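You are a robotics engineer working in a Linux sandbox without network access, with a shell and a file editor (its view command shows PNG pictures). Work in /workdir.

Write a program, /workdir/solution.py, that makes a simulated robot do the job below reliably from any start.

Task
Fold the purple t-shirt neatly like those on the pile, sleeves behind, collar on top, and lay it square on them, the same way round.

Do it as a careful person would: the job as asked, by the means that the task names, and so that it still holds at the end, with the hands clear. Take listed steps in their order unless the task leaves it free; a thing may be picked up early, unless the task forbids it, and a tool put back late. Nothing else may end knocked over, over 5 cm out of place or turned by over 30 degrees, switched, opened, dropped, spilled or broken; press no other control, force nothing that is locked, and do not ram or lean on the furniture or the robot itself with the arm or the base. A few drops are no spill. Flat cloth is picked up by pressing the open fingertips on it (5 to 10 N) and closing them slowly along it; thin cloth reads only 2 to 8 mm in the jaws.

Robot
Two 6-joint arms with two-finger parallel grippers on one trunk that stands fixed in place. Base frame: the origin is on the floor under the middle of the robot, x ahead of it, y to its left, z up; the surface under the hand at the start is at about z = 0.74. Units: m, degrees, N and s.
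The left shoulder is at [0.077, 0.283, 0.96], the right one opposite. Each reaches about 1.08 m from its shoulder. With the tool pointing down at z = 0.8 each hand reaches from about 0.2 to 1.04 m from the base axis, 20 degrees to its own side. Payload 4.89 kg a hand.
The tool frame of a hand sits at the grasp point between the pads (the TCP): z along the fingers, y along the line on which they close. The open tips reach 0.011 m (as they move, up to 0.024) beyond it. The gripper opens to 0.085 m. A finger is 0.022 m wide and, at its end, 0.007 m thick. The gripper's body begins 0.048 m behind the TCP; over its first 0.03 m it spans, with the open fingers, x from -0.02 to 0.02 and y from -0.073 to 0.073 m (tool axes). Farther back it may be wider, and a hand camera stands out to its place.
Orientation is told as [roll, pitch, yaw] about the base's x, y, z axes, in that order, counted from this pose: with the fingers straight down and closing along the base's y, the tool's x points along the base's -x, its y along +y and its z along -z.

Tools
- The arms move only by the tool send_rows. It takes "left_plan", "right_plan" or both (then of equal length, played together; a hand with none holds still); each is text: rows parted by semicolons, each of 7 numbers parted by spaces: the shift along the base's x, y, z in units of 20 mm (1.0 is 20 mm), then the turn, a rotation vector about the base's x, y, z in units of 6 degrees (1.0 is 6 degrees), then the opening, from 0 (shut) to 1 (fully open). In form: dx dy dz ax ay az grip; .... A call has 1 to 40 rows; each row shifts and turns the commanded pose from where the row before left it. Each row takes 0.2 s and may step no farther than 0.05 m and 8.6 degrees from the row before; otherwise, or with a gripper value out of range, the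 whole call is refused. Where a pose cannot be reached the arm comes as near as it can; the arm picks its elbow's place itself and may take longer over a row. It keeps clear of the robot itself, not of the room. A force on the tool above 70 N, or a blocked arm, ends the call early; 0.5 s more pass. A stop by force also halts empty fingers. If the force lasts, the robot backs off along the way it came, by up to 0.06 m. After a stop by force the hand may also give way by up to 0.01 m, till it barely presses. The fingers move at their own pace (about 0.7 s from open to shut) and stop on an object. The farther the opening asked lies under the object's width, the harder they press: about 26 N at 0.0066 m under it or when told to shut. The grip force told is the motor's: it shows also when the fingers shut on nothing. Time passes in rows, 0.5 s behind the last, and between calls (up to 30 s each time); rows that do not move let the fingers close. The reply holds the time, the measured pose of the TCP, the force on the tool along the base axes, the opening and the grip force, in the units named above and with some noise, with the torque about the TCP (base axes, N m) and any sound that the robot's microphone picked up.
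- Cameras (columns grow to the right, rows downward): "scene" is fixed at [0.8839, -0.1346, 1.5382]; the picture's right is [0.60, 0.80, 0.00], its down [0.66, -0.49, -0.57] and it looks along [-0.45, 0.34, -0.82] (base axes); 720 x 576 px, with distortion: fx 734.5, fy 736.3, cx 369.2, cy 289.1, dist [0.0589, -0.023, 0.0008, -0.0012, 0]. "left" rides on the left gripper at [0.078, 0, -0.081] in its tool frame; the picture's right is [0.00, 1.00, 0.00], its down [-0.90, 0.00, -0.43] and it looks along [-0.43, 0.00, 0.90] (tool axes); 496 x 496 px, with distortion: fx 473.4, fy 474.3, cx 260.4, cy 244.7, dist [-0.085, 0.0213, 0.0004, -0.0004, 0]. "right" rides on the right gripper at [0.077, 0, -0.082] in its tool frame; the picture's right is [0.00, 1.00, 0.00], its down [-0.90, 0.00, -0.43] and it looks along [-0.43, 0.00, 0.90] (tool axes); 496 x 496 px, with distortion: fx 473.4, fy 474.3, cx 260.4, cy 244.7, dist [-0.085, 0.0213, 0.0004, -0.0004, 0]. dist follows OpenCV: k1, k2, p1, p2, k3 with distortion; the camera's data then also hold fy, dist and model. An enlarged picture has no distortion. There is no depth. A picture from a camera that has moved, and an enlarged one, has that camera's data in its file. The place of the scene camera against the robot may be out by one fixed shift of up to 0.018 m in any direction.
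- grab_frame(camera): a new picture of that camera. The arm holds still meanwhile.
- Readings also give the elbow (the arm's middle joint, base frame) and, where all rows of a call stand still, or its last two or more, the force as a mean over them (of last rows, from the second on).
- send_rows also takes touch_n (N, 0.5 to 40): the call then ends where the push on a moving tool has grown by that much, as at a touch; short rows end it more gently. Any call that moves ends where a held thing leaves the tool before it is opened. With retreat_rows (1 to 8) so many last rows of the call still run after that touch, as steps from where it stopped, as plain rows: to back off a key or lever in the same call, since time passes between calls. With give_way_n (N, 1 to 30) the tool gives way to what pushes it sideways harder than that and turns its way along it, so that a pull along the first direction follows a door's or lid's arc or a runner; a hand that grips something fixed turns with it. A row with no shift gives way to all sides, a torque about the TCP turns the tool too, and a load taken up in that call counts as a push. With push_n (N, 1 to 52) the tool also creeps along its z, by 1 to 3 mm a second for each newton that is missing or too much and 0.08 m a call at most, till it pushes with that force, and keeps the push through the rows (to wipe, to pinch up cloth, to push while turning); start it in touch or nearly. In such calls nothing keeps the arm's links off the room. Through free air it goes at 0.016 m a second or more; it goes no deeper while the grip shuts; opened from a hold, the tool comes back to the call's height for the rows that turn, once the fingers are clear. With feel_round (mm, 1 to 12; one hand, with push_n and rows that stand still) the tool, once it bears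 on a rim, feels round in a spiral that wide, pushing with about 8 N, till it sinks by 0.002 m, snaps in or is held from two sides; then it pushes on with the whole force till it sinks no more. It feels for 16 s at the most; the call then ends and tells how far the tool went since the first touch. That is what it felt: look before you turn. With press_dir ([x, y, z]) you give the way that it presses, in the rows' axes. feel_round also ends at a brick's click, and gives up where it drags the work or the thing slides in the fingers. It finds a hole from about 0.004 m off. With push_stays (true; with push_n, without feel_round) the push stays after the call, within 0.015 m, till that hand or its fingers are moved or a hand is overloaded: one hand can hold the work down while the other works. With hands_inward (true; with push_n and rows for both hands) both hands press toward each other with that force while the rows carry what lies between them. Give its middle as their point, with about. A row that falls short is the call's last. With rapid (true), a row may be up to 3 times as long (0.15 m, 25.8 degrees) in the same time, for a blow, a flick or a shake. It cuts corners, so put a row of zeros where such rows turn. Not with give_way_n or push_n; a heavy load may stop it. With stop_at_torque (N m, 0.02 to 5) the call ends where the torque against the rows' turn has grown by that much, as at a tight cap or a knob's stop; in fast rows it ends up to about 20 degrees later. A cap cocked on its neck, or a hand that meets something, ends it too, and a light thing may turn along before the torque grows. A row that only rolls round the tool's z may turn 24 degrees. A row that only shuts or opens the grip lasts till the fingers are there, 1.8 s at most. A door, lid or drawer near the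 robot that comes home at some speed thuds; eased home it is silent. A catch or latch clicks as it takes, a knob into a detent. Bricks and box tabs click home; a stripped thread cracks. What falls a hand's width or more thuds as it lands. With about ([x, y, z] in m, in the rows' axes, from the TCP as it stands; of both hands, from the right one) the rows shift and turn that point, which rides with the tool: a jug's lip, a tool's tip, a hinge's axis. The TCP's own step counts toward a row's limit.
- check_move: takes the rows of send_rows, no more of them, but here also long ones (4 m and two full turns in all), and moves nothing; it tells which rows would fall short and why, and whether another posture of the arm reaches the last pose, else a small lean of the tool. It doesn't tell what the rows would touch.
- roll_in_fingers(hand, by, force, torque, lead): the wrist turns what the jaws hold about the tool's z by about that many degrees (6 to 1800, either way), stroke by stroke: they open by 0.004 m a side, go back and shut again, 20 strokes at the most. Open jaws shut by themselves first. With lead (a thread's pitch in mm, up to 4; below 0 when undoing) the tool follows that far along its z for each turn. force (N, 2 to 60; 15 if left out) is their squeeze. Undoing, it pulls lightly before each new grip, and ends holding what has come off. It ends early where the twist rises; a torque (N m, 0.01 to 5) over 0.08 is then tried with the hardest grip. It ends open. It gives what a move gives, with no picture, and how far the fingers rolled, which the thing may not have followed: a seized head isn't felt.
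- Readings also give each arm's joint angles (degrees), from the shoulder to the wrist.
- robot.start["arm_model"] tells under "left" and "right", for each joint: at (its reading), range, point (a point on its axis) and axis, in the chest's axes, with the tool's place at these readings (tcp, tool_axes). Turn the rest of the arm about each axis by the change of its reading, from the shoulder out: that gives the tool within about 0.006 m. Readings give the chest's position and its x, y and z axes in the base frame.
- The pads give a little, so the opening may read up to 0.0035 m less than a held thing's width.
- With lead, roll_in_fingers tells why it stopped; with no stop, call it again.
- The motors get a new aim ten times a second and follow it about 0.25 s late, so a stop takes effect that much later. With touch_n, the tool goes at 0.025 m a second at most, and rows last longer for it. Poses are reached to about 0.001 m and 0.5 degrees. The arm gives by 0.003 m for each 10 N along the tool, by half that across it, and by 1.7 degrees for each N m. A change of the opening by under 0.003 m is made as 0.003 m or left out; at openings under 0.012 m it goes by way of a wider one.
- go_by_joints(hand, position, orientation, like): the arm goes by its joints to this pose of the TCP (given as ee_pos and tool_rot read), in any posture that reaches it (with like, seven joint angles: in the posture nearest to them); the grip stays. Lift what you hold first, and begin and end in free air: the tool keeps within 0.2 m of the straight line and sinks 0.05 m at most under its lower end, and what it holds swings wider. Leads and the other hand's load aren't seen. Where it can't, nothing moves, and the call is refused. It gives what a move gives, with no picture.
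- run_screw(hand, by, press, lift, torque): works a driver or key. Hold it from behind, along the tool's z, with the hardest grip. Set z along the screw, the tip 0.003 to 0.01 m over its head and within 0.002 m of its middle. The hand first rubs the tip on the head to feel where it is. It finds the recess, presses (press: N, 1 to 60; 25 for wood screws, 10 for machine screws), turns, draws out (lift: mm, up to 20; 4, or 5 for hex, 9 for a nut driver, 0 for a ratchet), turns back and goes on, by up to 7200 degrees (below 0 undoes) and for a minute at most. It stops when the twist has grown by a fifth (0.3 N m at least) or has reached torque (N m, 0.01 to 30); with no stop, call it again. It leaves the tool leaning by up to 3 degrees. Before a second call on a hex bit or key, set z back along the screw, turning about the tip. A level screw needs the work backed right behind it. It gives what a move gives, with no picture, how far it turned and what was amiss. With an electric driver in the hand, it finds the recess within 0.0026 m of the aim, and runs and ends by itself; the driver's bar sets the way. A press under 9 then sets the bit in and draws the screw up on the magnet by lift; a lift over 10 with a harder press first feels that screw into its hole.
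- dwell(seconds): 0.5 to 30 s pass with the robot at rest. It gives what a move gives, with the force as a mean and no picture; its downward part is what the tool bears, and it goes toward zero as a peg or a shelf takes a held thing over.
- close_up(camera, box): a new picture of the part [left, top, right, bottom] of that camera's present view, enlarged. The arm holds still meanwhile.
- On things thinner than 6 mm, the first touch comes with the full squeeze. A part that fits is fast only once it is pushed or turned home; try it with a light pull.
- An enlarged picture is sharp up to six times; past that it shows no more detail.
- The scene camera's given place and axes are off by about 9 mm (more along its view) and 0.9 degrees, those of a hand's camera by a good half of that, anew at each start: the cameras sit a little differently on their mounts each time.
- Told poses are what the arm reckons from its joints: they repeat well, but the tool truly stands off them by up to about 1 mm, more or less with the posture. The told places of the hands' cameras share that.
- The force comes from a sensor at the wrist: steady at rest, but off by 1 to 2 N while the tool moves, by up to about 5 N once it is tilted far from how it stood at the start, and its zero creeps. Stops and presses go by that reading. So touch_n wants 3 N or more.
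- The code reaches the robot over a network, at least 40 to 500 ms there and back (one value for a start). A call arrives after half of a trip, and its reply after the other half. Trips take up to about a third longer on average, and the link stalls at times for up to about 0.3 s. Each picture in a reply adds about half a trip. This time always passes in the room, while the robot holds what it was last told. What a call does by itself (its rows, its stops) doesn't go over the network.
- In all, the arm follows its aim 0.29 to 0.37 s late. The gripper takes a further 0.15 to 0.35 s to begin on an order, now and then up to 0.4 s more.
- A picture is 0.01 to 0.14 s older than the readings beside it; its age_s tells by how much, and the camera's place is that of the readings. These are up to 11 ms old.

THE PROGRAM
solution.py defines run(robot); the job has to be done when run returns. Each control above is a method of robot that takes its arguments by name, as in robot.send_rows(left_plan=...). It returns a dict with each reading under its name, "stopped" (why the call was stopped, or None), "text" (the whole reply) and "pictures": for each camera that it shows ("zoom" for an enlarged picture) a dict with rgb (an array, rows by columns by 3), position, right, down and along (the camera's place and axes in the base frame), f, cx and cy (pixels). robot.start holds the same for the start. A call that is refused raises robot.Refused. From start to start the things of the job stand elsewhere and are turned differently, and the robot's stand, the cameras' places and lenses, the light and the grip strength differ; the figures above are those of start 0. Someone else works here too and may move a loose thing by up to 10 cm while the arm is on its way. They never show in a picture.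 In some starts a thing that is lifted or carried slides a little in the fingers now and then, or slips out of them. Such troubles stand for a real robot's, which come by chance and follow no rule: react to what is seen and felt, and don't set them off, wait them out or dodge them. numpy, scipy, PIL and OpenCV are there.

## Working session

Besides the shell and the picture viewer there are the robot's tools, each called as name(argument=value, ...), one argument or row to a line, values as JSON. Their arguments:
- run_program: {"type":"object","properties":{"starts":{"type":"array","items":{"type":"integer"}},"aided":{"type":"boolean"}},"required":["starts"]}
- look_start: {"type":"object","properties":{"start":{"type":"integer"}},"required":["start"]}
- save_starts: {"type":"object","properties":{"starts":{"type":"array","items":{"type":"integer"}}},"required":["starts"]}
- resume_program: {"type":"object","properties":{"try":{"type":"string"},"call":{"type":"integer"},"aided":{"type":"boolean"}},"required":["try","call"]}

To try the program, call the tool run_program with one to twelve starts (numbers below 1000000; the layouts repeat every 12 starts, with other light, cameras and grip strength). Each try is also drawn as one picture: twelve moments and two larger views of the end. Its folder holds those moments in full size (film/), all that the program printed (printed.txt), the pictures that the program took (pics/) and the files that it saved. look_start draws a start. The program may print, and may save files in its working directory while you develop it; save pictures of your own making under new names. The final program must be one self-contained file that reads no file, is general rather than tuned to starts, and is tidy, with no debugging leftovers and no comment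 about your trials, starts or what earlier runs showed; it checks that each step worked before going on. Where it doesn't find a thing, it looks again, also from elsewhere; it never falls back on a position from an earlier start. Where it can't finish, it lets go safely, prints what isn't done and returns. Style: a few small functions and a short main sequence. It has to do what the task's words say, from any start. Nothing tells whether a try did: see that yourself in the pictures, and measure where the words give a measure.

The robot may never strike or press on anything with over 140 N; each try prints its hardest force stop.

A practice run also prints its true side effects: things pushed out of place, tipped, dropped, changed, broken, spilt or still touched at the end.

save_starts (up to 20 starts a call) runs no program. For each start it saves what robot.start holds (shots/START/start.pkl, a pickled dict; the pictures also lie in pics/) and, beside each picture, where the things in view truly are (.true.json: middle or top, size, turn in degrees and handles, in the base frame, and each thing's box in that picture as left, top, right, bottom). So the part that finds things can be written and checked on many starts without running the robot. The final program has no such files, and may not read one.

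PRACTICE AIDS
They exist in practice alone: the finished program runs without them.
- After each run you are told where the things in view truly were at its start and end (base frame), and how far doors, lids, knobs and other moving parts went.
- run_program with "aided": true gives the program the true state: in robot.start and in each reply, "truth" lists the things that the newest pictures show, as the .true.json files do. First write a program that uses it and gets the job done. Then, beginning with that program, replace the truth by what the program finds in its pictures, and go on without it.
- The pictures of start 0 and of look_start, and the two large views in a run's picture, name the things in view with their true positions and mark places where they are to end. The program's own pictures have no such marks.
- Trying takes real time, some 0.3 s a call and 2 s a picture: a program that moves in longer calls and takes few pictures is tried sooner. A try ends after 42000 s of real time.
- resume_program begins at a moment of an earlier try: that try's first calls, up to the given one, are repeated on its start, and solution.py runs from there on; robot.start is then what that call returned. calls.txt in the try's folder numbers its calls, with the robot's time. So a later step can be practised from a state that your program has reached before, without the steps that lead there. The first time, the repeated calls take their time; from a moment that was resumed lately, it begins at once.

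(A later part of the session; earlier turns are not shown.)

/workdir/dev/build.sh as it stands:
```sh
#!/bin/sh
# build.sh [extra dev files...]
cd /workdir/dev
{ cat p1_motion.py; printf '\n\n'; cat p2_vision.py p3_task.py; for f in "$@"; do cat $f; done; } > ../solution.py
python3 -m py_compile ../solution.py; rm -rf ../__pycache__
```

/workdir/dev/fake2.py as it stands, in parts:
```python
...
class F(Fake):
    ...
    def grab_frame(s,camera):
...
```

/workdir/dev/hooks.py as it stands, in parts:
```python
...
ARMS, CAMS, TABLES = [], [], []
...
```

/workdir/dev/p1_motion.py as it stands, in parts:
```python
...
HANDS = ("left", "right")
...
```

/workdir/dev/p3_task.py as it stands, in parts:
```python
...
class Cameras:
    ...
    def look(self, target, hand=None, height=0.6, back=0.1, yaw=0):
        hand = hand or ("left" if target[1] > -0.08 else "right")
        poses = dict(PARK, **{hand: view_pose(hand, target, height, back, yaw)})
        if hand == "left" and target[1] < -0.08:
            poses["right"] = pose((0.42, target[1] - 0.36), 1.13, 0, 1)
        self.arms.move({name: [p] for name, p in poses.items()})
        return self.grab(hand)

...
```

run_program(
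  starts=[216,217,218,219,220,221,222,223,224,225,226,227],
  aided=true,
)

```text
start 216: the program ran to its end; ended at 75 s after 58 calls; force stops 0; side effects: none; picture: runs/021_start216/film.png
truly, at the start (base frame, m): purple t-shirt middle [0.683, 0.095, 0.766], its own corners (two of the hem, then the upper outer ends) [[0.702, 0.094, 0.741], [0.652, 0.138, 0.741], [0.62, 0.166, 0.745], [0.768, 0.045, 0.741]], the middle of its top edge [0.647, 0.204, 0.741], 24% lying open; folded purple t-shirt middle [0.53, -0.288, 0.771], turned -84.0 degrees; folded purple t-shirt middle [0.542, -0.279, 0.75], turned -86.0 degrees
truly, at the end (base frame, m): purple t-shirt middle [0.683, 0.095, 0.766], its own corners (two of the hem, then the upper outer ends) [[0.702, 0.094, 0.741], [0.652, 0.138, 0.741], [0.62, 0.166, 0.745], [0.768, 0.045, 0.741]], the middle of its top edge [0.647, 0.204, 0.741], 24% lying open; folded purple t-shirt middle [0.53, -0.288, 0.771], turned -84.0 degrees; folded purple t-shirt middle [0.542, -0.279, 0.75], turned -86.0 degrees

start 217: the program ran to its end; ended at 59 s after 58 calls; force stops 0; side effects: none; picture: runs/021_start217/film.png
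truly, at the start (base frame, m): purple t-shirt middle [0.747, 0.123, 0.766], its own corners (two of the hem, then the upper outer ends) [[0.766, 0.124, 0.741], [0.711, 0.162, 0.741], [0.676, 0.185, 0.745], [0.838, 0.084, 0.741]], the middle of its top edge [0.698, 0.227, 0.741], 24% lying open; folded purple t-shirt middle [0.783, -0.168, 0.771], turned -57.0 degrees; folded purple t-shirt middle [0.788, -0.163, 0.75], turned -60.0 degrees
truly, at the end (base frame, m): purple t-shirt middle [0.747, 0.123, 0.766], its own corners (two of the hem, then the upper outer ends) [[0.766, 0.124, 0.741], [0.711, 0.162, 0.741], [0.676, 0.185, 0.745], [0.838, 0.084, 0.741]], the middle of its top edge [0.698, 0.227, 0.741], 24% lying open

start 218: the program ran to its end; ended at 79 s after 56 calls; force stops 0; side effects: none; picture: runs/021_start218/film.png
truly, at the start (base frame, m): purple t-shirt middle [0.566, -0.033, 0.766], its own corners (two of the hem, then the upper outer ends) [[0.582, -0.043, 0.741], [0.56, 0.02, 0.741], [0.545, 0.059, 0.745], [0.617, -0.118, 0.741]], the middle of its top edge [0.587, 0.08, 0.741], 24% lying open; folded purple t-shirt middle [0.516, -0.263, 0.771], turned -109.0 degrees; folded purple t-shirt middle [0.525, -0.26, 0.75], turned -112.0 degrees
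truly, at the end (base frame, m): purple t-shirt middle [0.566, -0.033, 0.766], its own corners (two of the hem, then the upper outer ends) [[0.582, -0.043, 0.741], [0.56, 0.02, 0.741], [0.545, 0.059, 0.745], [0.617, -0.118, 0.741]], the middle of its top edge [0.587, 0.08, 0.741], 24% lying open; folded purple t-shirt middle [0.516, -0.263, 0.771], turned -109.0 degrees; folded purple t-shirt middle [0.525, -0.26, 0.75], turned -112.0 degrees

start 219: the program ran to its end; ended at 86 s after 58 calls; force stops 0; side effects: none; picture: runs/021_start219/film.png
truly, at the start (base frame, m): purple t-shirt middle [0.67, 0.031, 0.766], its own corners (two of the hem, then the upper outer ends) [[0.686, 0.019, 0.741], [0.669, 0.084, 0.741], [0.658, 0.125, 0.745], [0.713, -0.058, 0.741]], the middle of its top edge [0.702, 0.141, 0.741], 24% lying open; folded purple t-shirt middle [0.626, -0.251, 0.771], turned -87.0 degrees; folded purple t-shirt middle [0.638, -0.245, 0.75], turned -89.0 degrees
truly, at the end (base frame, m): purple t-shirt middle [0.67, 0.031, 0.766], its own corners (two of the hem, then the upper outer ends) [[0.686, 0.019, 0.741], [0.669, 0.084, 0.741], [0.658, 0.125, 0.745], [0.713, -0.058, 0.741]], the middle of its top edge [0.702, 0.141, 0.741], 24% lying open

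start 220: the program ran to its end; ended at 65 s after 58 calls; force stops 0; side effects: none; picture: runs/021_start220/film.png
truly, at the start (base frame, m): purple t-shirt middle [0.604, 0.044, 0.766], its own corners (two of the hem, then the upper outer ends) [[0.623, 0.04, 0.741], [0.581, 0.092, 0.741], [0.554, 0.125, 0.745], [0.68, -0.019, 0.741]], the middle of its top edge [0.588, 0.158, 0.741], 24% lying open; folded purple t-shirt middle [0.567, -0.243, 0.771], turned -83.0 degrees; folded purple t-shirt middle [0.579, -0.233, 0.75], turned -86.0 degrees
truly, at the end (base frame, m): purple t-shirt middle [0.604, 0.044, 0.766], its own corners (two of the hem, then the upper outer ends) [[0.623, 0.04, 0.741], [0.581, 0.092, 0.741], [0.554, 0.125, 0.745], [0.68, -0.019, 0.741]], the middle of its top edge [0.588, 0.158, 0.741], 24% lying open; folded purple t-shirt middle [0.567, -0.243, 0.771], turned -83.0 degrees

start 221: the program ran to its end; ended at 65 s after 58 calls; force stops 0; side effects: none; picture: runs/021_start221/film.png
truly, at the start (base frame, m): purple t-shirt middle [0.587, -0.306, 0.766], its own corners (two of the hem, then the upper outer ends) [[0.606, -0.307, 0.741], [0.559, -0.26, 0.741], [0.528, -0.231, 0.745], [0.67, -0.36, 0.741]], the middle of its top edge [0.558, -0.194, 0.741], 24% lying open; folded purple t-shirt middle [0.512, -0.6, 0.771], turned -100.0 degrees; folded purple t-shirt middle [0.522, -0.602, 0.75], turned -103.0 degrees
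truly, at the end (base frame, m): purple t-shirt middle [0.587, -0.306, 0.766], its own corners (two of the hem, then the upper outer ends) [[0.606, -0.307, 0.741], [0.559, -0.26, 0.741], [0.528, -0.231, 0.745], [0.67, -0.36, 0.741]], the middle of its top edge [0.558, -0.194, 0.741], 24% lying open; folded purple t-shirt middle [0.512, -0.6, 0.771], turned -100.0 degrees

start 222: the program ran to its end; ended at 70 s after 58 calls; force stops 0; side effects: none; picture: runs/021_start222/film.png
truly, at the start (base frame, m): purple t-shirt middle [0.657, 0.128, 0.766], its own corners (two of the hem, then the upper outer ends) [[0.672, 0.116, 0.741], [0.659, 0.182, 0.741], [0.651, 0.223, 0.745], [0.695, 0.037, 0.741]], the middle of its top edge [0.696, 0.237, 0.741], 24% lying open; folded purple t-shirt middle [0.566, -0.235, 0.771], turned -103.0 degrees; folded purple t-shirt middle [0.576, -0.235, 0.75], turned -106.0 degrees
truly, at the end (base frame, m): purple t-shirt middle [0.657, 0.128, 0.766], its own corners (two of the hem, then the upper outer ends) [[0.672, 0.116, 0.741], [0.659, 0.182, 0.741], [0.651, 0.223, 0.745], [0.695, 0.037, 0.741]], the middle of its top edge [0.696, 0.237, 0.741], 24% lying open; folded purple t-shirt middle [0.566, -0.235, 0.771], turned -103.0 degrees

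start 223: the program ran to its end; ended at 64 s after 58 calls; force stops 0; side effects: none; picture: runs/021_start223/film.png
truly, at the start (base frame, m): purple t-shirt middle [0.681, 0.134, 0.766], its own corners (two of the hem, then the upper outer ends) [[0.699, 0.13, 0.741], [0.656, 0.181, 0.741], [0.629, 0.213, 0.745], [0.758, 0.072, 0.741]], the middle of its top edge [0.661, 0.247, 0.741], 24% lying open; folded purple t-shirt middle [0.59, -0.363, 0.771], turned -66.0 degrees; folded purple t-shirt middle [0.597, -0.357, 0.75], turned -69.0 degrees
truly, at the end (base frame, m): purple t-shirt middle [0.681, 0.134, 0.766], its own corners (two of the hem, then the upper outer ends) [[0.699, 0.13, 0.741], [0.656, 0.181, 0.741], [0.629, 0.213, 0.745], [0.758, 0.072, 0.741]], the middle of its top edge [0.661, 0.247, 0.741], 24% lying open; folded purple t-shirt middle [0.59, -0.363, 0.771], turned -66.0 degrees; folded purple t-shirt middle [0.597, -0.357, 0.75], turned -69.0 degrees

start 224: the program ran to its end; ended at 71 s after 56 calls; force stops 0; side effects: none; picture: runs/021_start224/film.png
truly, at the start (base frame, m): purple t-shirt middle [0.484, -0.038, 0.766], its own corners (two of the hem, then the upper outer ends) [[0.5, -0.048, 0.741], [0.478, 0.015, 0.741], [0.463, 0.054, 0.745], [0.535, -0.123, 0.741]], the middle of its top edge [0.505, 0.075, 0.741], 24% lying open; peg bowl middle [0.795, -0.55, 0.766], turned 90.0 degrees; folded purple t-shirt middle [0.384, -0.368, 0.771], turned -114.0 degrees; folded purple t-shirt middle [0.393, -0.363, 0.75], turned -116.0 degrees
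truly, at the end (base frame, m): purple t-shirt middle [0.484, -0.038, 0.766], its own corners (two of the hem, then the upper outer ends) [[0.5, -0.048, 0.741], [0.478, 0.015, 0.741], [0.463, 0.054, 0.745], [0.535, -0.123, 0.741]], the middle of its top edge [0.505, 0.075, 0.741], 24% lying open; folded purple t-shirt middle [0.384, -0.368, 0.771], turned -114.0 degrees; folded purple t-shirt middle [0.393, -0.363, 0.75], turned -116.0 degrees

start 225: the program ran to its end; ended at 71 s after 58 calls; force stops 0; side effects: none; picture: runs/021_start225/film.png
truly, at the start (base frame, m): purple t-shirt middle [0.675, 0.068, 0.766], its own corners (two of the hem, then the upper outer ends) [[0.692, 0.06, 0.741], [0.663, 0.12, 0.741], [0.645, 0.158, 0.745], [0.734, -0.011, 0.741]], the middle of its top edge [0.685, 0.183, 0.741], 24% lying open; folded purple t-shirt middle [0.576, -0.186, 0.771], turned -56.0 degrees; folded purple t-shirt middle [0.58, -0.18, 0.75], turned -58.0 degrees
truly, at the end (base frame, m): purple t-shirt middle [0.675, 0.068, 0.766], its own corners (two of the hem, then the upper outer ends) [[0.692, 0.06, 0.741], [0.663, 0.12, 0.741], [0.645, 0.158, 0.745], [0.734, -0.011, 0.741]], the middle of its top edge [0.685, 0.183, 0.741], 24% lying open

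start 226: the program ran to its end; ended at 78 s after 58 calls; force stops 0; side effects: none; picture: runs/021_start226/film.png
truly, at the start (base frame, m): purple t-shirt middle [0.593, 0.094, 0.766], its own corners (two of the hem, then the upper outer ends) [[0.611, 0.088, 0.741], [0.574, 0.144, 0.741], [0.551, 0.179, 0.745], [0.662, 0.023, 0.741]], the middle of its top edge [0.587, 0.208, 0.741], 24% lying open; folded purple t-shirt middle [0.507, -0.297, 0.771], turned -87.0 degrees; folded purple t-shirt middle [0.518, -0.292, 0.75], turned -90.0 degrees
truly, at the end (base frame, m): purple t-shirt middle [0.593, 0.094, 0.766], its own corners (two of the hem, then the upper outer ends) [[0.611, 0.088, 0.741], [0.574, 0.144, 0.741], [0.551, 0.179, 0.745], [0.662, 0.023, 0.741]], the middle of its top edge [0.587, 0.208, 0.741], 24% lying open; folded purple t-shirt middle [0.507, -0.297, 0.771], turned -87.0 degrees; folded purple t-shirt middle [0.518, -0.292, 0.75], turned -90.0 degrees

start 227: the program ran to its end; ended at 83 s after 58 calls; force stops 0; side effects: none; picture: runs/021_start227/film.png
truly, at the start (base frame, m): purple t-shirt middle [0.638, -0.04, 0.766], its own corners (two of the hem, then the upper outer ends) [[0.657, -0.04, 0.741], [0.606, 0.003, 0.741], [0.574, 0.03, 0.745], [0.724, -0.088, 0.741]], the middle of its top edge [0.6, 0.069, 0.741], 24% lying open; folded purple t-shirt middle [0.618, -0.321, 0.771], turned -80.0 degrees; folded purple t-shirt middle [0.629, -0.309, 0.75], turned -83.0 degrees
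truly, at the end (base frame, m): purple t-shirt middle [0.638, -0.04, 0.766], its own corners (two of the hem, then the upper outer ends) [[0.657, -0.04, 0.741], [0.606, 0.003, 0.741], [0.574, 0.03, 0.745], [0.724, -0.088, 0.741]], the middle of its top edge [0.6, 0.069, 0.741], 24% lying open; folded purple t-shirt middle [0.618, -0.321, 0.771], turned -80.0 degrees
```

```bash
cd /workdir/runs; for k in $(seq 216 227); do echo "== $k"; grep "^##" 021_start$k/log.txt | grep -v "## table" | cut -c1-110 | sed 's/## //' | tr '\n' ';' | sed 's/  */ /g' ; echo; grep check 021_start$k/log.txt | cut -c1-200 | head -4; done
```

```text
== 216
r1 tips 58 [[0.62 0.2 ] [0.78 0.04]] True;r2 [[0.67 0.03] [0.4 0.05]] True;r2 [[0.66 0.08] [0.37 0.04]] True;r2 [[ 0.64 -0. ] [ 0.37 0.09]] True;sh True;sd 1 (0.305, 0.23) [2. 0. 0.] [2. 0. 0.] True;sd 1 (0.305, 0.2) [2. 0. 0.] [2. 0. 0.] True;sd 1 (0.305, 0.17) [2. 0. 0.] [2. 0. 0.] True;sd 1 (0.25, 0.2) [2. 0. 0.] [2. 0. 0.] True;sd -1 (0.305, 0.23) [ 2. 0. -10.] [2. 0. 0.] True;sd -1 (0.305, 0.2) [ 2. 0. -10.] [2. 0. 0.] True;sd -1 (0.305, 0.17) [ 2. 0. -10.] [2. 0. 0.] True;sd -1 (0.25, 0.2) [ 2. 0. -10.] [2. 0. 0.] True;
== 217
r1 tips 58 [[0.67 0.21] [0.85 0.08]] True;r2 [[0.77 0.12] [0.49 0.14]] True;r2 [[0.76 0.16] [0.47 0.13]] True;r2 [[0.73 0.09] [0.47 0.18]] True;sh True;sd 1 (0.305, 0.23) [ 2. 12. 0.] [ 2. 18. 0.] True;sd 1 (0.305, 0.2) [ 2. 12. 0.] [ 2. 18. 0.] True;sd 1 (0.305, 0.17) [ 2. 12. 0.] [ 2. 18. 0.] True;sd 1 (0.25, 0.2) [ 2. 12. 0.] [ 2. 18. 0.] True;sd -1 (0.305, 0.23) [ 2. 0. -10.] [ 2. 34. 1.] False;sd -1 (0.305, 0.2) [ 2. 0. -10.] [ 2. 22. 1.] False;sd -1 (0.305, 0.17) [ 2. 0. -10.] [ 2. 12. 0.] True;sd -1 (0.25, 0.2) [ 2. 0. -10.] [12. 28. 6.] True;
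[52 check] ['(row 1: the arm would meet the other arm', '(row 1: the arm would meet the other arm']
[53 check] ['(row 1: the arm would meet the other arm', '(row 1: the arm would meet the other arm']
== 218
r1 tips 58 [[ 0.56 0.09] [ 0.63 -0.13]] True;r2 [[0.66 0.07] [0.39 0.09]] True;r2 [[0.65 0.12] [0.36 0.09]] True;r2 [[0.63 0.04] [0.37 0.13]] True;sh True;sd 1 (0.305, 0.23) [2. 0. 0.] [2. 0. 0.] True;sd 1 (0.305, 0.2) [2. 0. 0.] [2. 0. 0.] True;sd 1 (0.305, 0.17) [2. 0. 0.] [2. 0. 0.] True;sd 1 (0.25, 0.2) [2. 0. 0.] [2. 0. 0.] True;sd -1 (0.305, 0.23) [ 2. 0. -10.] [2. 0. 0.] True;sd -1 (0.305, 0.2) [ 2. 0. -10.] [2. 0. 0.] True;sd -1 (0.305, 0.17) [ 2. 0. -10.] [2. 0. 0.] True;sd -1 (0.25, 0.2) [ 2. 0. -10.] [2. 0. 0.] True;
== 219
r1 tips 58 [[ 0.67 0.15] [ 0.73 -0.07]] True;r2 [[0.72 0.06] [0.45 0.08]] True;r2 [[0.71 0.11] [0.42 0.08]] True;r2 [[0.69 0.03] [0.42 0.12]] True;sh True;sd 1 (0.305, 0.23) [2. 8. 0.] [ 2. 12. 0.] True;sd 1 (0.305, 0.2) [2. 8. 0.] [ 2. 12. 0.] True;sd 1 (0.305, 0.17) [2. 8. 0.] [ 2. 12. 0.] True;sd 1 (0.25, 0.2) [2. 8. 0.] [ 2. 12. 0.] True;sd -1 (0.305, 0.23) [ 2. 0. -10.] [2. 2. 0.] True;sd -1 (0.305, 0.2) [ 2. 0. -10.] [2. 0. 0.] True;sd -1 (0.305, 0.17) [ 2. 0. -10.] [2. 0. 0.] True;sd -1 (0.25, 0.2) [ 2. 0. -10.] [2. 6. 0.] True;
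== 220
r1 tips 58 [[ 0.56 0.15] [ 0.7 -0.03]] True;r2 [[0.66 0.07] [0.39 0.09]] True;r2 [[0.65 0.12] [0.36 0.09]] True;r2 [[0.63 0.04] [0.37 0.13]] True;sh True;sd 1 (0.305, 0.23) [2. 0. 0.] [2. 0. 0.] True;sd 1 (0.305, 0.2) [2. 0. 0.] [2. 0. 0.] True;sd 1 (0.305, 0.17) [2. 0. 0.] [2. 0. 0.] True;sd 1 (0.25, 0.2) [2. 0. 0.] [2. 0. 0.] True;sd -1 (0.305, 0.23) [ 2. 0. -10.] [2. 0. 0.] True;sd -1 (0.305, 0.2) [ 2. 0. -10.] [2. 0. 0.] True;sd -1 (0.305, 0.17) [ 2. 0. -10.] [2. 0. 0.] True;sd -1 (0.25, 0.2) [ 2. 0. -10.] [2. 0. 0.] True;
== 221
r1 tips 58 [[ 0.53 -0.2 ] [ 0.69 -0.37]] True;r2 [[ 0.66 -0.23] [ 0.39 -0.21]] True;r2 [[ 0.65 -0.18] [ 0.36 -0.21]] True;r2 [[ 0.63 -0.26] [ 0.37 -0.17]] True;sh True;sd 1 (0.305, 0.23) [ 2. 12. 0.] [ 2. 18. 0.] True;sd 1 (0.305, 0.2) [ 2. 12. 0.] [ 2. 18. 0.] True;sd 1 (0.305, 0.17) [ 2. 12. 0.] [ 2. 18. 0.] True;sd 1 (0.25, 0.2) [ 2. 12. 0.] [ 2. 18. 0.] True;sd -1 (0.305, 0.23) [ 2. 0. -10.] [2. 0. 0.] True;sd -1 (0.305, 0.2) [ 2. 0. -10.] [2. 0. 0.] True;sd -1 (0.305, 0.17) [ 2. 0. -10.] [2. 0. 0.] True;sd -1 (0.25, 0.2) [ 2. 0. -10.] [2. 0. 0.] True;
== 222
r1 tips 58 [[0.67 0.25] [0.7 0.02]] True;r2 [[0.67 0.1 ] [0.39 0.12]] True;r2 [[0.66 0.15] [0.37 0.12]] True;r2 [[0.63 0.07] [0.37 0.16]] True;sh True;sd 1 (0.305, 0.23) [2. 0. 0.] [2. 0. 0.] True;sd 1 (0.305, 0.2) [2. 0. 0.] [2. 0. 0.] True;sd 1 (0.305, 0.17) [2. 0. 0.] [2. 0. 0.] True;sd 1 (0.25, 0.2) [2. 0. 0.] [2. 0. 0.] True;sd -1 (0.305, 0.23) [ 2. 0. -10.] [2. 4. 0.] True;sd -1 (0.305, 0.2) [ 2. 0. -10.] [2. 0. 0.] True;sd -1 (0.305, 0.17) [ 2. 0. -10.] [2. 0. 0.] True;sd -1 (0.25, 0.2) [ 2. 0. -10.] [2. 6. 0.] True;
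== 223
r1 tips 58 [[0.63 0.24] [0.77 0.06]] True;r2 [[0.72 0.05] [0.45 0.06]] True;r2 [[0.71 0.09] [0.42 0.06]] True;r2 [[0.69 0.01] [0.42 0.11]] True;sh True;sd 1 (0.305, 0.23) [ 2. 10. 0.] [ 2. 15. 0.] True;sd 1 (0.305, 0.2) [ 2. 10. 0.] [ 2. 15. 0.] True;sd 1 (0.305, 0.17) [ 2. 10. 0.] [ 2. 15. 0.] True;sd 1 (0.25, 0.2) [ 2. 10. 0.] [ 2. 15. 0.] True;sd -1 (0.305, 0.23) [ 2. 0. -10.] [2. 0. 0.] True;sd -1 (0.305, 0.2) [ 2. 0. -10.] [2. 0. 0.] True;sd -1 (0.305, 0.17) [ 2. 0. -10.] [2. 0. 0.] True;sd -1 (0.25, 0.2) [ 2. 0. -10.] [2. 2. 0.] True;
== 224
r1 tips 58 [[ 0.48 0.08] [ 0.55 -0.13]] True;r2 [[ 0.66 -0.01] [ 0.39 0.01]] True;r2 [[0.65 0.04] [0.36 0. ]] True;r2 [[ 0.63 -0.04] [ 0.37 0.05]] True;sh True;sd 1 (0.305, 0.23) [2. 0. 0.] [2. 0. 0.] True;sd 1 (0.305, 0.2) [2. 0. 0.] [2. 0. 0.] True;sd 1 (0.305, 0.17) [2. 0. 0.] [2. 0. 0.] True;sd 1 (0.25, 0.2) [2. 0. 0.] [2. 0. 0.] True;sd -1 (0.305, 0.23) [ 2. 0. -10.] [2. 0. 0.] True;sd -1 (0.305, 0.2) [ 2. 0. -10.] [2. 0. 0.] True;sd -1 (0.305, 0.17) [ 2. 0. -10.] [2. 0. 0.] True;sd -1 (0.25, 0.2) [ 2. 0. -10.] [2. 0. 0.] True;
== 225
r1 tips 58 [[ 0.65 0.19] [ 0.75 -0.02]] True;r2 [[0.67 0.16] [0.4 0.18]] True;r2 [[0.66 0.21] [0.37 0.18]] True;r2 [[0.64 0.13] [0.37 0.22]] True;sh True;sd 1 (0.305, 0.23) [2. 0. 0.] [2. 0. 0.] True;sd 1 (0.305, 0.2) [2. 0. 0.] [2. 0. 0.] True;sd 1 (0.305, 0.17) [2. 0. 0.] [2. 0. 0.] True;sd 1 (0.25, 0.2) [2. 0. 0.] [2. 0. 0.] True;sd -1 (0.305, 0.23) [ 2. 0. -10.] [ 2. 32. 1.] True;sd -1 (0.305, 0.2) [ 2. 0. -10.] [ 2. 16. 0.] True;sd -1 (0.305, 0.17) [ 2. 0. -10.] [2. 4. 0.] True;sd -1 (0.25, 0.2) [ 2. 0. -10.] [ 2. 30. 1.] True;
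== 226
r1 tips 58 [[0.56 0.21] [0.68 0.02]] True;r2 [[0.66 0.02] [0.39 0.04]] True;r2 [[0.65 0.07] [0.36 0.03]] True;r2 [[ 0.63 -0.01] [ 0.37 0.08]] True;sh True;sd 1 (0.305, 0.23) [2. 0. 0.] [2. 0. 0.] True;sd 1 (0.305, 0.2) [2. 0. 0.] [2. 0. 0.] True;sd 1 (0.305, 0.17) [2. 0. 0.] [2. 0. 0.] True;sd 1 (0.25, 0.2) [2. 0. 0.] [2. 0. 0.] True;sd -1 (0.305, 0.23) [ 2. 0. -10.] [2. 0. 0.] True;sd -1 (0.305, 0.2) [ 2. 0. -10.] [2. 0. 0.] True;sd -1 (0.305, 0.17) [ 2. 0. -10.] [2. 0. 0.] True;sd -1 (0.25, 0.2) [ 2. 0. -10.] [2. 0. 0.] True;
== 227
r1 tips 58 [[ 0.57 0.06] [ 0.74 -0.09]] True;r2 [[ 0.67 -0.01] [ 0.39 0.01]] True;r2 [[0.66 0.04] [0.37 0.01]] True;r2 [[ 0.63 -0.04] [ 0.37 0.05]] True;sh True;sd 1 (0.305, 0.23) [2. 6. 0.] [2. 9. 0.] True;sd 1 (0.305, 0.2) [2. 6. 0.] [2. 9. 0.] True;sd 1 (0.305, 0.17) [2. 6. 0.] [2. 9. 0.] True;sd 1 (0.25, 0.2) [2. 6. 0.] [2. 9. 0.] True;sd -1 (0.305, 0.23) [ 2. 0. -10.] [2. 0. 0.] True;sd -1 (0.305, 0.2) [ 2. 0. -10.] [2. 0. 0.] True;sd -1 (0.305, 0.17) [ 2. 0. -10.] [2. 0. 0.] True;sd -1 (0.25, 0.2) [ 2. 0. -10.] [2. 0. 0.] True;
```

```bash
cd /workdir/dev; cat > var7.py <<'EOF'


TRIES, ROUNDS = 1, 6
_note = note
def note(*a):
    _note(*a)
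    if a[0] in ("over", "missed"):
        for cam in HANDS: ARMS[0].robot.grab_frame(camera=cam)
_job = fold_onto_pile
def fold_onto_pile(arms, table):
    with suppress(Mishap):
        _job(arms, table)
    if table.loaded:
        table.cameras.look(table.pile.frame.origin, "right", 0.27, 0.18, 70)
EOF
./build.sh hooks.py var7.py
```

```text
(no output)
```

run_program(
  starts=[228,229,230,231,232,233,234,235,236,237,238,239],
  aided=true,
)

```text
start 228: the program ran to its end; ended at 215 s after 108 calls; force stops 0; side effects: none; picture: runs/022_start228/film.png
truly, at the start (base frame, m): purple t-shirt middle [0.683, 0.095, 0.766], its own corners (two of the hem, then the upper outer ends) [[0.702, 0.094, 0.741], [0.652, 0.138, 0.741], [0.62, 0.166, 0.745], [0.768, 0.045, 0.741]], the middle of its top edge [0.647, 0.204, 0.741], 24% lying open; folded purple t-shirt middle [0.53, -0.288, 0.771], turned -84.0 degrees; folded purple t-shirt middle [0.542, -0.279, 0.75], turned -86.0 degrees
truly, at the end (base frame, m): purple t-shirt middle [0.519, -0.286, 0.796], its own corners (two of the hem, then the upper outer ends) [[0.63, -0.251, 0.789], [0.598, -0.309, 0.793], [0.527, -0.316, 0.791], [0.513, -0.248, 0.791]], the middle of its top edge [0.628, -0.291, 0.799], 25% lying open; folded purple t-shirt middle [0.53, -0.288, 0.771], turned -84.0 degrees; folded purple t-shirt middle [0.542, -0.279, 0.75], turned -86.0 degrees

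start 229: the program ran to its end; ended at 257 s after 114 calls; force stops 0; side effects: none; picture: runs/022_start229/film.png
truly, at the start (base frame, m): purple t-shirt middle [0.747, 0.122, 0.766], its own corners (two of the hem, then the upper outer ends) [[0.766, 0.124, 0.741], [0.711, 0.162, 0.741], [0.676, 0.185, 0.745], [0.838, 0.084, 0.741]], the middle of its top edge [0.698, 0.227, 0.741], 24% lying open; folded purple t-shirt middle [0.783, -0.168, 0.771], turned -57.0 degrees; folded purple t-shirt middle [0.788, -0.163, 0.75], turned -60.0 degrees
truly, at the end (base frame, m): purple t-shirt middle [0.769, -0.189, 0.799], its own corners (two of the hem, then the upper outer ends) [[0.827, -0.116, 0.799], [0.831, -0.17, 0.79], [0.772, -0.234, 0.802], [0.752, -0.189, 0.786]], the middle of its top edge [0.863, -0.132, 0.794], 26% lying open

start 230: the program ran to its end; ended at 209 s after 108 calls; force stops 0; side effects: none; picture: runs/022_start230/film.png
truly, at the start (base frame, m): purple t-shirt middle [0.566, -0.033, 0.766], its own corners (two of the hem, then the upper outer ends) [[0.582, -0.043, 0.741], [0.56, 0.02, 0.741], [0.545, 0.06, 0.745], [0.617, -0.117, 0.741]], the middle of its top edge [0.587, 0.08, 0.741], 24% lying open; folded purple t-shirt middle [0.516, -0.263, 0.771], turned -109.0 degrees; folded purple t-shirt middle [0.525, -0.26, 0.75], turned -112.0 degrees; peg bowl middle [0.895, -0.55, 0.766], turned 90.0 degrees
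truly, at the end (base frame, m): purple t-shirt middle [0.507, -0.259, 0.797], its own corners (two of the hem, then the upper outer ends) [[0.607, -0.267, 0.787], [0.568, -0.303, 0.791], [0.489, -0.317, 0.798], [0.547, -0.233, 0.79]], the middle of its top edge [0.614, -0.305, 0.783], 26% lying open; folded purple t-shirt middle [0.516, -0.263, 0.771], turned -109.0 degrees; folded purple t-shirt middle [0.525, -0.26, 0.75], turned -112.0 degrees

start 231: the program ran to its end; ended at 242 s after 112 calls; force stops 0; side effects: none; picture: runs/022_start231/film.png
truly, at the start (base frame, m): purple t-shirt middle [0.67, 0.031, 0.766], its own corners (two of the hem, then the upper outer ends) [[0.686, 0.019, 0.741], [0.669, 0.084, 0.741], [0.658, 0.125, 0.745], [0.713, -0.058, 0.741]], the middle of its top edge [0.702, 0.141, 0.741], 24% lying open; folded purple t-shirt middle [0.626, -0.251, 0.771], turned -87.0 degrees; folded purple t-shirt middle [0.638, -0.245, 0.75], turned -89.0 degrees
truly, at the end (base frame, m): purple t-shirt middle [0.613, -0.246, 0.795], its own corners (two of the hem, then the upper outer ends) [[0.709, -0.219, 0.788], [0.688, -0.257, 0.79], [0.624, -0.299, 0.799], [0.621, -0.26, 0.793]], the middle of its top edge [0.732, -0.247, 0.786], 28% lying open

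start 232: the program ran to its end; ended at 267 s after 112 calls; force stops 0; side effects: none; picture: runs/022_start232/film.png
truly, at the start (base frame, m): purple t-shirt middle [0.604, 0.044, 0.766], its own corners (two of the hem, then the upper outer ends) [[0.623, 0.04, 0.741], [0.581, 0.092, 0.741], [0.554, 0.125, 0.745], [0.68, -0.019, 0.741]], the middle of its top edge [0.588, 0.158, 0.741], 24% lying open; folded purple t-shirt middle [0.567, -0.242, 0.771], turned -83.0 degrees; folded purple t-shirt middle [0.579, -0.233, 0.75], turned -86.0 degrees
truly, at the end (base frame, m): purple t-shirt middle [0.554, -0.242, 0.796], its own corners (two of the hem, then the upper outer ends) [[0.636, -0.183, 0.789], [0.632, -0.296, 0.79], [0.573, -0.292, 0.794], [0.581, -0.243, 0.794]], the middle of its top edge [0.679, -0.236, 0.783], 31% lying open; folded purple t-shirt middle [0.567, -0.242, 0.771], turned -83.0 degrees

start 233: the program ran to its end; ended at 233 s after 112 calls; force stops 0; side effects: none; picture: runs/022_start233/film.png
truly, at the start (base frame, m): purple t-shirt middle [0.587, -0.306, 0.766], its own corners (two of the hem, then the upper outer ends) [[0.606, -0.307, 0.741], [0.559, -0.26, 0.741], [0.528, -0.231, 0.745], [0.67, -0.36, 0.741]], the middle of its top edge [0.558, -0.194, 0.741], 24% lying open; folded purple t-shirt middle [0.512, -0.6, 0.771], turned -100.0 degrees; folded purple t-shirt middle [0.522, -0.602, 0.75], turned -103.0 degrees
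truly, at the end (base frame, m): purple t-shirt middle [0.497, -0.591, 0.796], its own corners (two of the hem, then the upper outer ends) [[0.578, -0.589, 0.788], [0.574, -0.638, 0.792], [0.484, -0.642, 0.8], [0.54, -0.609, 0.806]], the middle of its top edge [0.6, -0.622, 0.801], 26% lying open; folded purple t-shirt middle [0.512, -0.6, 0.771], turned -100.0 degrees

start 234: the program ran to its end; ended at 218 s after 110 calls; force stops 0; side effects: none; picture: runs/022_start234/film.png
truly, at the start (base frame, m): purple t-shirt middle [0.657, 0.128, 0.766], its own corners (two of the hem, then the upper outer ends) [[0.672, 0.116, 0.741], [0.659, 0.182, 0.741], [0.651, 0.223, 0.745], [0.695, 0.037, 0.741]], the middle of its top edge [0.696, 0.237, 0.741], 24% lying open; folded purple t-shirt middle [0.566, -0.235, 0.771], turned -103.0 degrees; folded purple t-shirt middle [0.576, -0.235, 0.75], turned -106.0 degrees
truly, at the end (base frame, m): purple t-shirt middle [0.557, -0.23, 0.796], its own corners (two of the hem, then the upper outer ends) [[0.65, -0.209, 0.793], [0.623, -0.27, 0.787], [0.567, -0.227, 0.806], [0.577, -0.189, 0.795]], the middle of its top edge [0.672, -0.256, 0.783], 27% lying open; folded purple t-shirt middle [0.566, -0.235, 0.771], turned -103.0 degrees

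start 235: the program ran to its end; ended at 188 s after 94 calls; force stops 0; side effects: none; picture: runs/022_start235/film.png
truly, at the start (base frame, m): purple t-shirt middle [0.681, 0.133, 0.766], its own corners (two of the hem, then the upper outer ends) [[0.699, 0.13, 0.741], [0.656, 0.181, 0.741], [0.629, 0.213, 0.745], [0.758, 0.072, 0.741]], the middle of its top edge [0.661, 0.247, 0.741], 24% lying open; folded purple t-shirt middle [0.59, -0.363, 0.771], turned -66.0 degrees; folded purple t-shirt middle [0.597, -0.357, 0.75], turned -69.0 degrees
truly, at the end (base frame, m): purple t-shirt middle [0.603, 0.075, 0.753], its own corners (two of the hem, then the upper outer ends) [[0.517, 0.122, 0.75], [0.522, 0.019, 0.751], [0.609, -0.009, 0.768], [0.581, 0.05, 0.752]], the middle of its top edge [0.476, 0.089, 0.742], 31% lying open; folded purple t-shirt middle [0.59, -0.363, 0.771], turned -66.0 degrees; folded purple t-shirt middle [0.597, -0.357, 0.75], turned -69.0 degrees

start 236: the program ran to its end; ended at 235 s after 110 calls; force stops 0; side effects: none; picture: runs/022_start236/film.png
truly, at the start (base frame, m): purple t-shirt middle [0.484, -0.038, 0.766], its own corners (two of the hem, then the upper outer ends) [[0.5, -0.048, 0.741], [0.478, 0.015, 0.741], [0.463, 0.055, 0.745], [0.535, -0.123, 0.741]], the middle of its top edge [0.505, 0.075, 0.741], 24% lying open; peg bowl middle [0.795, -0.55, 0.766], turned 90.0 degrees; folded purple t-shirt middle [0.384, -0.367, 0.771], turned -114.0 degrees; folded purple t-shirt middle [0.394, -0.362, 0.75], turned -116.0 degrees
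truly, at the end (base frame, m): purple t-shirt middle [0.371, -0.362, 0.795], its own corners (two of the hem, then the upper outer ends) [[0.463, -0.361, 0.787], [0.435, -0.427, 0.791], [0.358, -0.399, 0.792], [0.369, -0.375, 0.792]], the middle of its top edge [0.479, -0.424, 0.784], 29% lying open; folded purple t-shirt middle [0.384, -0.367, 0.771], turned -114.0 degrees; folded purple t-shirt middle [0.394, -0.362, 0.75], turned -116.0 degrees

start 237: the program ran to its end; ended at 275 s after 112 calls; force stops 0; side effects: none; picture: runs/022_start237/film.png
truly, at the start (base frame, m): purple t-shirt middle [0.675, 0.068, 0.766], its own corners (two of the hem, then the upper outer ends) [[0.692, 0.06, 0.741], [0.663, 0.12, 0.741], [0.645, 0.158, 0.745], [0.734, -0.011, 0.741]], the middle of its top edge [0.685, 0.183, 0.741], 24% lying open; folded purple t-shirt middle [0.576, -0.186, 0.771], turned -56.0 degrees; folded purple t-shirt middle [0.58, -0.18, 0.75], turned -58.0 degrees
truly, at the end (base frame, m): purple t-shirt middle [0.689, 0.326, 0.748], its own corners (two of the hem, then the upper outer ends) [[0.458, 0.298, 0.742], [0.656, 0.093, 0.749], [0.754, 0.331, 0.741], [0.636, 0.537, 0.757]], the middle of its top edge [0.809, 0.387, 0.774], 67% lying open

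start 238: the program ran to its end; ended at 212 s after 110 calls; force stops 0; side effects: none; picture: runs/022_start238/film.png
truly, at the start (base frame, m): purple t-shirt middle [0.593, 0.093, 0.766], its own corners (two of the hem, then the upper outer ends) [[0.611, 0.087, 0.741], [0.574, 0.143, 0.741], [0.551, 0.178, 0.745], [0.662, 0.023, 0.741]], the middle of its top edge [0.587, 0.208, 0.741], 24% lying open; folded purple t-shirt middle [0.507, -0.298, 0.771], turned -87.0 degrees; folded purple t-shirt middle [0.518, -0.292, 0.75], turned -90.0 degrees
truly, at the end (base frame, m): purple t-shirt middle [0.495, -0.296, 0.797], its own corners (two of the hem, then the upper outer ends) [[0.582, -0.28, 0.796], [0.55, -0.306, 0.789], [0.488, -0.315, 0.796], [0.482, -0.298, 0.79]], the middle of its top edge [0.618, -0.286, 0.783], 27% lying open; folded purple t-shirt middle [0.507, -0.298, 0.771], turned -87.0 degrees; folded purple t-shirt middle [0.518, -0.292, 0.75], turned -90.0 degrees

start 239: the program ran to its end; ended at 251 s after 110 calls; force stops 0; side effects: none; picture: runs/022_start239/film.png
truly, at the start (base frame, m): purple t-shirt middle [0.638, -0.04, 0.766], its own corners (two of the hem, then the upper outer ends) [[0.657, -0.04, 0.741], [0.606, 0.003, 0.741], [0.574, 0.03, 0.745], [0.724, -0.088, 0.741]], the middle of its top edge [0.6, 0.069, 0.741], 24% lying open; folded purple t-shirt middle [0.618, -0.321, 0.771], turned -80.0 degrees; folded purple t-shirt middle [0.629, -0.309, 0.75], turned -83.0 degrees
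truly, at the end (base frame, m): purple t-shirt middle [0.587, -0.312, 0.798], its own corners (two of the hem, then the upper outer ends) [[0.668, -0.266, 0.794], [0.56, -0.24, 0.766], [0.602, -0.337, 0.784], [0.589, -0.294, 0.801]], the middle of its top edge [0.716, -0.313, 0.783], 27% lying open; folded purple t-shirt middle [0.618, -0.321, 0.771], turned -80.0 degrees
```

```bash
cd /workdir/runs; for k in $(seq 228 239); do echo "== $k"; grep "^##" 022_start$k/log.txt | grep -v "## table\|## side\|## hem\|## lift\|## over\|## done" | sed -E 's/Hold\(.*//; s/\{.*//; s/## //' | tr '\n' ';' | sed 's/  */ /g'; echo; done
```

```text
== 228
spread 0 [-] tips58 ;spread 1 [0.811 0.261 0.413 80] hem0 ;spread 2 [0.927 0.302 0.443 180] flat None;measure [4.250e-01 1.770e-01 9.690e-01 1.793e+02] [0.218 0.002];measure [ 0.227 0.185 0.944 176.834] [0.116 0.006];stack (26, 0) ;layers left 0 7.2;layers right 0 6.5;final [-0.038 -0.002 0.033] [-0.105 -0.097] [0.106 0.098];
== 229
spread 0 [-] tips58 ;spread 1 [0.838 0.258 0.430 80] hem0 ;spread 2 [0.892 0.272 0.442 180] flat None;measure [ 0.428 0.191 0.968 -177.232] [0.219 0.008];measure [ 0.219 0.195 0.974 177.268] [0.114 0.015];stack (26, 0) ;layers left 0 4.8;layers right 0 6.899;final [-0.047 -0.013 0.051] [-0.106 -0.107] [0.103 0.097];mishap the shirt does not lie smooth and square on the pile;
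== 230
spread 0 [-] tips58 ;spread 1 [0.828 0.273 0.403 80] hem0 ;spread 2 [0.906 0.272 0.446 180] flat None;measure [ 4.250e-01 1.720e-01 1.000e+00 -1.779e+02] [0.219 0. ];measure [ 2.300e-01 1.740e-01 9.940e-01 -1.779e+02] [0.12 0. ];stack (26, 0) ;layers left 0 7.6;layers right 0 6.5;final [-0.021 0.007 0.032] [-0.111 -0.09 ] [0.122 0.099];
== 231
spread 0 [-] tips58 ;spread 1 [0.877 0.266 0.418 85] hem0 ;spread 2 [0.909 0.297 0.439 180] flat None;measure [ 0.429 0.185 0.984 -175.348] [0.22 0.005];measure [ 0.227 0.19 0.982 176.152] [0.117 0.001];stack (26, 0) ;layers left 0 7.2;layers right 0 7.6;final [-0.031 0.005 0.034] [-0.108 -0.095] [0.111 0.11 ];
== 232
spread 0 [-] tips58 ;spread 1 [0.842 0.269 0.422 85] hem0 ;spread 2 [0.905 0.313 0.447 -175] flat None;measure [ 0.422 0.193 0.978 -176.469] [0.217 0.01 ];measure [ 0.236 0.202 0.961 -175.969] [0.122 0.007];stack (26, 0) ;layers left 0 7.5;layers right 0 6.4;final [-0.022 0.016 0.036] [-0.114 -0.103] [0.123 0.113];
== 233
spread 0 [-] tips58 ;spread 1 [0.858 0.279 0.420 85] hem0 ;spread 2 [0.908 0.308 0.435 180] flat None;measure [ 0.422 0.184 0.975 -178.448] [0.216 0.011];measure [ 0.229 0.187 0.975 175.552] [0.119 0.012];stack (26, 0) ;layers left 55 6.4;layers right 0 6.899;final [-0.032 0.008 0.045] [-0.115 -0.098] [0.106 0.11 ];
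== 234
spread 0 [-] tips58 ;spread 1 [0.788 0.233 0.406 80] hem0 ;spread 2 [0.925 0.286 0.442 175] flat None;measure [4.220e-01 1.770e-01 9.890e-01 1.776e+02] [ 0.218 -0.007];measure [ 0.225 0.183 0.981 167.62 ] [ 0.118 -0.003];stack (26, 0) ;layers left 0 8.0;layers right 0 7.6;final [-0.024 0.003 0.035] [-0.11 -0.096] [0.121 0.092];
== 235
spread 0 [-] tips58 ;spread 1 [0.839 0.297 0.409 80] hem0 ;spread 2 [0.938 0.291 0.445 175] flat None;measure [ 0.425 0.205 0.93 -176.784] [ 0.22 -0.016];measure [ 0.229 0.211 0.935 -177.784] [ 0.119 -0.017];mishap a fold is not neat;
== 236
spread 0 [-] tips58 ;spread 1 [0.803 0.306 0.420 80] hem0 ;spread 2 [0.928 0.295 0.441 -175] flat None;measure [ 0.423 0.189 0.988 -175.549] [0.218 0.015];measure [ 0.237 0.194 0.975 -174.049] [0.123 0.01 ];stack (26, 42) ;layers left 0 7.5;layers right 0 7.5;final [-0.022 0.002 0.036] [-0.114 -0.096] [0.123 0.106];
== 237
spread 0 [-] tips58 ;mishap stopped in row 4 (left hand): the held thing left the tool; the commanded pose is now the measured one;spread 1 [-] tips58 ;spread 2 [-] edge0 ;spread 3 [0.667 0.311 0.398 -165 UP] shoulders72 ;spread 4 [0.684 0.194 0.393 100] tips58 ;spread 5 [0.694 0.227 0.357 50] tips58 ;mishap the shirt did not come to lie flat;
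== 238
spread 0 [-] tips58 ;spread 1 [0.835 0.267 0.415 85] hem0 ;spread 2 [0.927 0.299 0.440 180] flat None;measure [ 0.428 0.179 0.993 -177.676] [0.22 0.001];measure [ 0.229 0.184 0.991 -178.676] [ 0.119 -0.001];stack (26, 0) ;layers left 0 7.2;layers right 0 7.2;final [-0.023 0.001 0.037] [-0.106 -0.095] [0.122 0.097];
== 239
spread 0 [-] tips58 ;spread 1 [0.752 0.282 0.406 80] hem0 ;spread 2 [0.907 0.290 0.433 175] flat None;measure [4.180e-01 1.730e-01 9.900e-01 1.758e+02] [0.217 0.005];measure [2.360e-01 1.750e-01 9.870e-01 1.793e+02] [0.124 0.005];stack (26, 0) ;layers left 0 7.5;layers right 0 7.100;final [-0.02 -0.008 0.035] [-0.128 -0.086] [0.113 0.11 ];
```

```bash
cd /workdir/dev; cat t_done.py; cat t_true.py; cat show.py; python3 t_done.py 022; python3 t_true.py 022
```

```text
"""t_done.py RUN [starts]: final top views (from the overhead look) in the pile's frame"""
exec(open('/workdir/dev/t_vis.py').read()); import re
ims=[]
dirs=sorted(glob.glob(f'/workdir/runs/{sys.argv[1]}_start*'),key=lambda d:int(d.split('start')[-1]))
if len(sys.argv)>2: dirs=[d for d in dirs if d.split('start')[-1] in sys.argv[2].split(',')]
for d in dirs:
    fs=sorted(glob.glob(d+'/v*_done_right.png'))
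    if not fs: continue
    P=[load(f[:-4]) for f in fs[-5:]]
    line=[l for l in open(d+'/log.txt') if l.startswith('## table')][0]
    n=[float(x) for x in re.findall(r'-?\d+\.\d*',line)]
    pile=Pile(Frame(np.array(n[:2]),unit(n[2:4])),n[4],n[5])
    v=top_view(P[0] if len(P)>1 and P[0]['position'][0]<P[1]['position'][0] else P[-1],0.80)
    g=np.stack(np.meshgrid(np.arange(0.16,-0.16,-0.0005),np.arange(0.14,-0.14,-0.0005),indexing='ij'),-1)
    c=np.float32((pile.frame.world(g)-ORIGIN)/CELL); im=cv2.remap(v.rgb,c[...,1],c[...,0],cv2.INTER_CUBIC)
    im=np.uint8(np.clip(np.float32(im)*(125/np.median(im[200:440,160:400].mean(2))),0,255))
    for L,W,col in((0.229,0.189,(255,0,0)),(0.279,0.239,(0,160,0)),(0.179,0.139,(0,160,0))):
        cv2.rectangle(im,(int(280-W*1000),int(320-L*1000)),(int(280+W*1000),int(320+L*1000)),col,1)
    cv2.putText(im,d.split('start')[-1],(4,30),0,1,(255,0,0),2); ims.append(im)
sheet(ims,min(len(ims),4 if len(ims)<9 else 6),0.75 if len(ims)<9 else 0.56)
"""true geometry of the bundle on the table and on the pile (mm, in the true top shirt's frame)"""
import json,glob,re,sys,numpy as np
def tr(f,name): return [t for t in (json.load(open(f)).get('truth') or []) if t['name']==name]
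for run in sys.argv[1].split(','):
  R=[]
  for d in sorted(glob.glob(f'/workdir/runs/{run}_start*'),key=lambda d:int(d.split('start')[-1])):
    L=open(d+'/log.txt').read(); a=sorted(glob.glob(d+'/v???_hem_left.json')); b=sorted(glob.glob(d+'/v???_done_right.json'))
    if not a or not b or '## back' in L: continue
    P=max((t for f in glob.glob(d+'/v0??_init_*.json') for t in tr(f,'folded purple t-shirt')),key=lambda t:t['centre'][2])
    m=re.findall(r'## measure \[(.*?)\]',L)[1].split(); ang=np.radians(float(m[3])); y=np.radians(P['yaw']+90)
    A=tr(a[0],'purple t-shirt')[0]; B=tr(b[0],'purple t-shirt')[0]
    def loc(p,o,g): return 1000*(np.array(p)[...,:2]-o[:2])@np.array([[np.cos(g),np.sin(g)],[-np.sin(g),np.cos(g)]]).T
    ca=loc(A['corners'],A['neck'],ang); ha=loc(A['own_corners'][:2],A['neck'],ang)
    cb=loc(B['corners'],P['centre'],y); nb=loc(B['neck'],P['centre'],y); hb=loc(B['own_corners'][:2],P['centre'],y); mb=loc(B['centre'],P['centre'],y)
    near=cb[np.argsort(cb[:,0])[:2]]; far=cb[np.argsort(cb[:,0])[2:]]
    r=[1000*float(m[0]),-np.sort(ca[:,0])[:2].mean(),-ha[:,0].mean(),nb[0]-near[:,0].mean(),nb[0]-hb[:,0].mean(),*nb,*mb,*near[np.argsort(near[:,1])].ravel(),*far[np.argsort(far[:,1])].ravel(),1000*(B['top_z']-0.782),1000*(A['top_z']-0.74)]; R.append(r)
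    print(d[-3:],'L %d table: neck-fold %d neck-hem %3d | pile: neck-fold %d neck-hem %3d | neck %3d %3d mid %3d %3d near %4d %4d, %4d %3d far %3d %4d, %3d %3d h %d (%d)'%tuple(np.round(r)))
  print('mean',np.mean(R,0).round().astype(int).tolist())
"""show.py RUN stages(comma) starts(comma or all) size scale [cols]: top views (robot's view, far = up) of the first survey picture(s) per stage"""
exec(open('/workdir/dev/t_vis.py').read())
import re
run,stages,starts,size,scale=sys.argv[1],sys.argv[2].split(','),sys.argv[3],int(sys.argv[4]),float(sys.argv[5])
dirs=sorted(glob.glob(f'/workdir/runs/{run}_start*'),key=lambda d:int(d.split('start')[-1]))
if starts!='all': dirs=[d for d in dirs if d.split('start')[-1] in starts.split(',')]
ims=[]
for d in dirs:
    for st in stages:
        if st=='flat': st=sorted(re.sub(r'.*v\d+_(.*)_\w+\.png',r'\1',f) for f in glob.glob(d+'/v*_spread?_*.png'))[-1]
        fs=sorted(glob.glob(d+f'/v???_{st}_left.png')+glob.glob(d+f'/v???_{st}_right.png'))
        if not fs:
            if len(stages)>1: ims.append(np.zeros((size,size,3),np.uint8))
            continue
        P=[load(f[:-4]) for f in fs]; v=mosaic(P[:1] if st.startswith('done') else P[:2],0.795 if st.startswith('done') else 0.748)
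        T=[t for t in (P[0].get('truth') or []) if t['name']=='purple t-shirt'] if not isinstance(P[0].get('truth'),np.ndarray) else []
        B=blobs(solid(v.purple),0.008)
        if not B: ims.append(np.zeros((size,size,3),np.uint8)); continue
        c=P[0]['position'][:2]+P[0]['along'][:2]*(P[0]['position'][2]-0.74)/-P[0]['along'][2]
        sh=min(B,key=lambda b:np.linalg.norm(points_of(b).mean(0)-c))
        im=np.uint8(np.clip(np.float32(v.rgb)*(125/np.median(v.rgb[sh].mean(1))),0,255))
        im=crop(im,sh,size)[::-1,::-1].copy()
        cv2.putText(im,d.split('start')[-1]+' '+st,(4,int(16/scale)),0,0.5/scale,(255,0,0),max(1,int(1.5/scale)))
        ims.append(im)
sheet(ims,int(sys.argv[6]) if len(sys.argv)>6 else len(stages),scale)
228 L 227 table: neck-fold 220 neck-hem  41 | pile: neck-fold 201 neck-hem  13 | neck  97 -13 mid -11   3 near -107  -75,  -99  97 far  84  -92,  93  77 h 42 (39)
229 L 219 table: neck-fold 213 neck-hem  48 | pile: neck-fold 181 neck-hem  35 | neck  87 -13 mid -23 -10 near -107  -93,  -81  99 far  88  -81,  88  62 h 48 (50)
230 L 230 table: neck-fold 223 neck-hem  56 | pile: neck-fold 205 neck-hem  32 | neck 106  -8 mid -10   1 near -105  -78,  -91 100 far  96  -80, 100  78 h 41 (47)
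231 L 227 table: neck-fold 223 neck-hem  53 | pile: neck-fold 205 neck-hem  33 | neck 106  -2 mid -13   6 near  -98  -87, -100 108 far  89  -89,  98  82 h 38 (47)
232 L 236 table: neck-fold 229 neck-hem  58 | pile: neck-fold 220 neck-hem  45 | neck 112  -8 mid -13   2 near -109  -93, -107 106 far  86  -99,  88  96 h 40 (52)
233 L 229 table: neck-fold 224 neck-hem  56 | pile: neck-fold 198 neck-hem  25 | neck  90  -6 mid -16   6 near -111  -74, -105 111 far  86  -90,  82  88 h 49 (47)
234 L 225 table: neck-fold 222 neck-hem  54 | pile: neck-fold 216 neck-hem  38 | neck 108   3 mid -10   3 near -107  -89, -109  84 far  88  -82,  87  88 h 37 (41)
236 L 237 table: neck-fold 234 neck-hem  59 | pile: neck-fold 222 neck-hem  40 | neck 110 -13 mid -14  -1 near -110  -90, -114  97 far 106  -75,  92  79 h 34 (40)
238 L 229 table: neck-fold 224 neck-hem  60 | pile: neck-fold 215 neck-hem  52 | neck 111   6 mid -12   3 near -104  -88, -103  96 far  98  -80,  88  87 h 38 (46)
239 L 236 table: neck-fold 226 neck-hem  60 | pile: neck-fold 205 neck-hem  90 | neck  98  -9 mid -29  14 near -123  -30,  -92 113 far  92  -82,  89  73 h 55 (41)
mean [230, 224, 55, 207, 40, 103, -6, -15, 3, -108, -80, -100, 101, 91, -85, 91, 81, 42, 45]
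```

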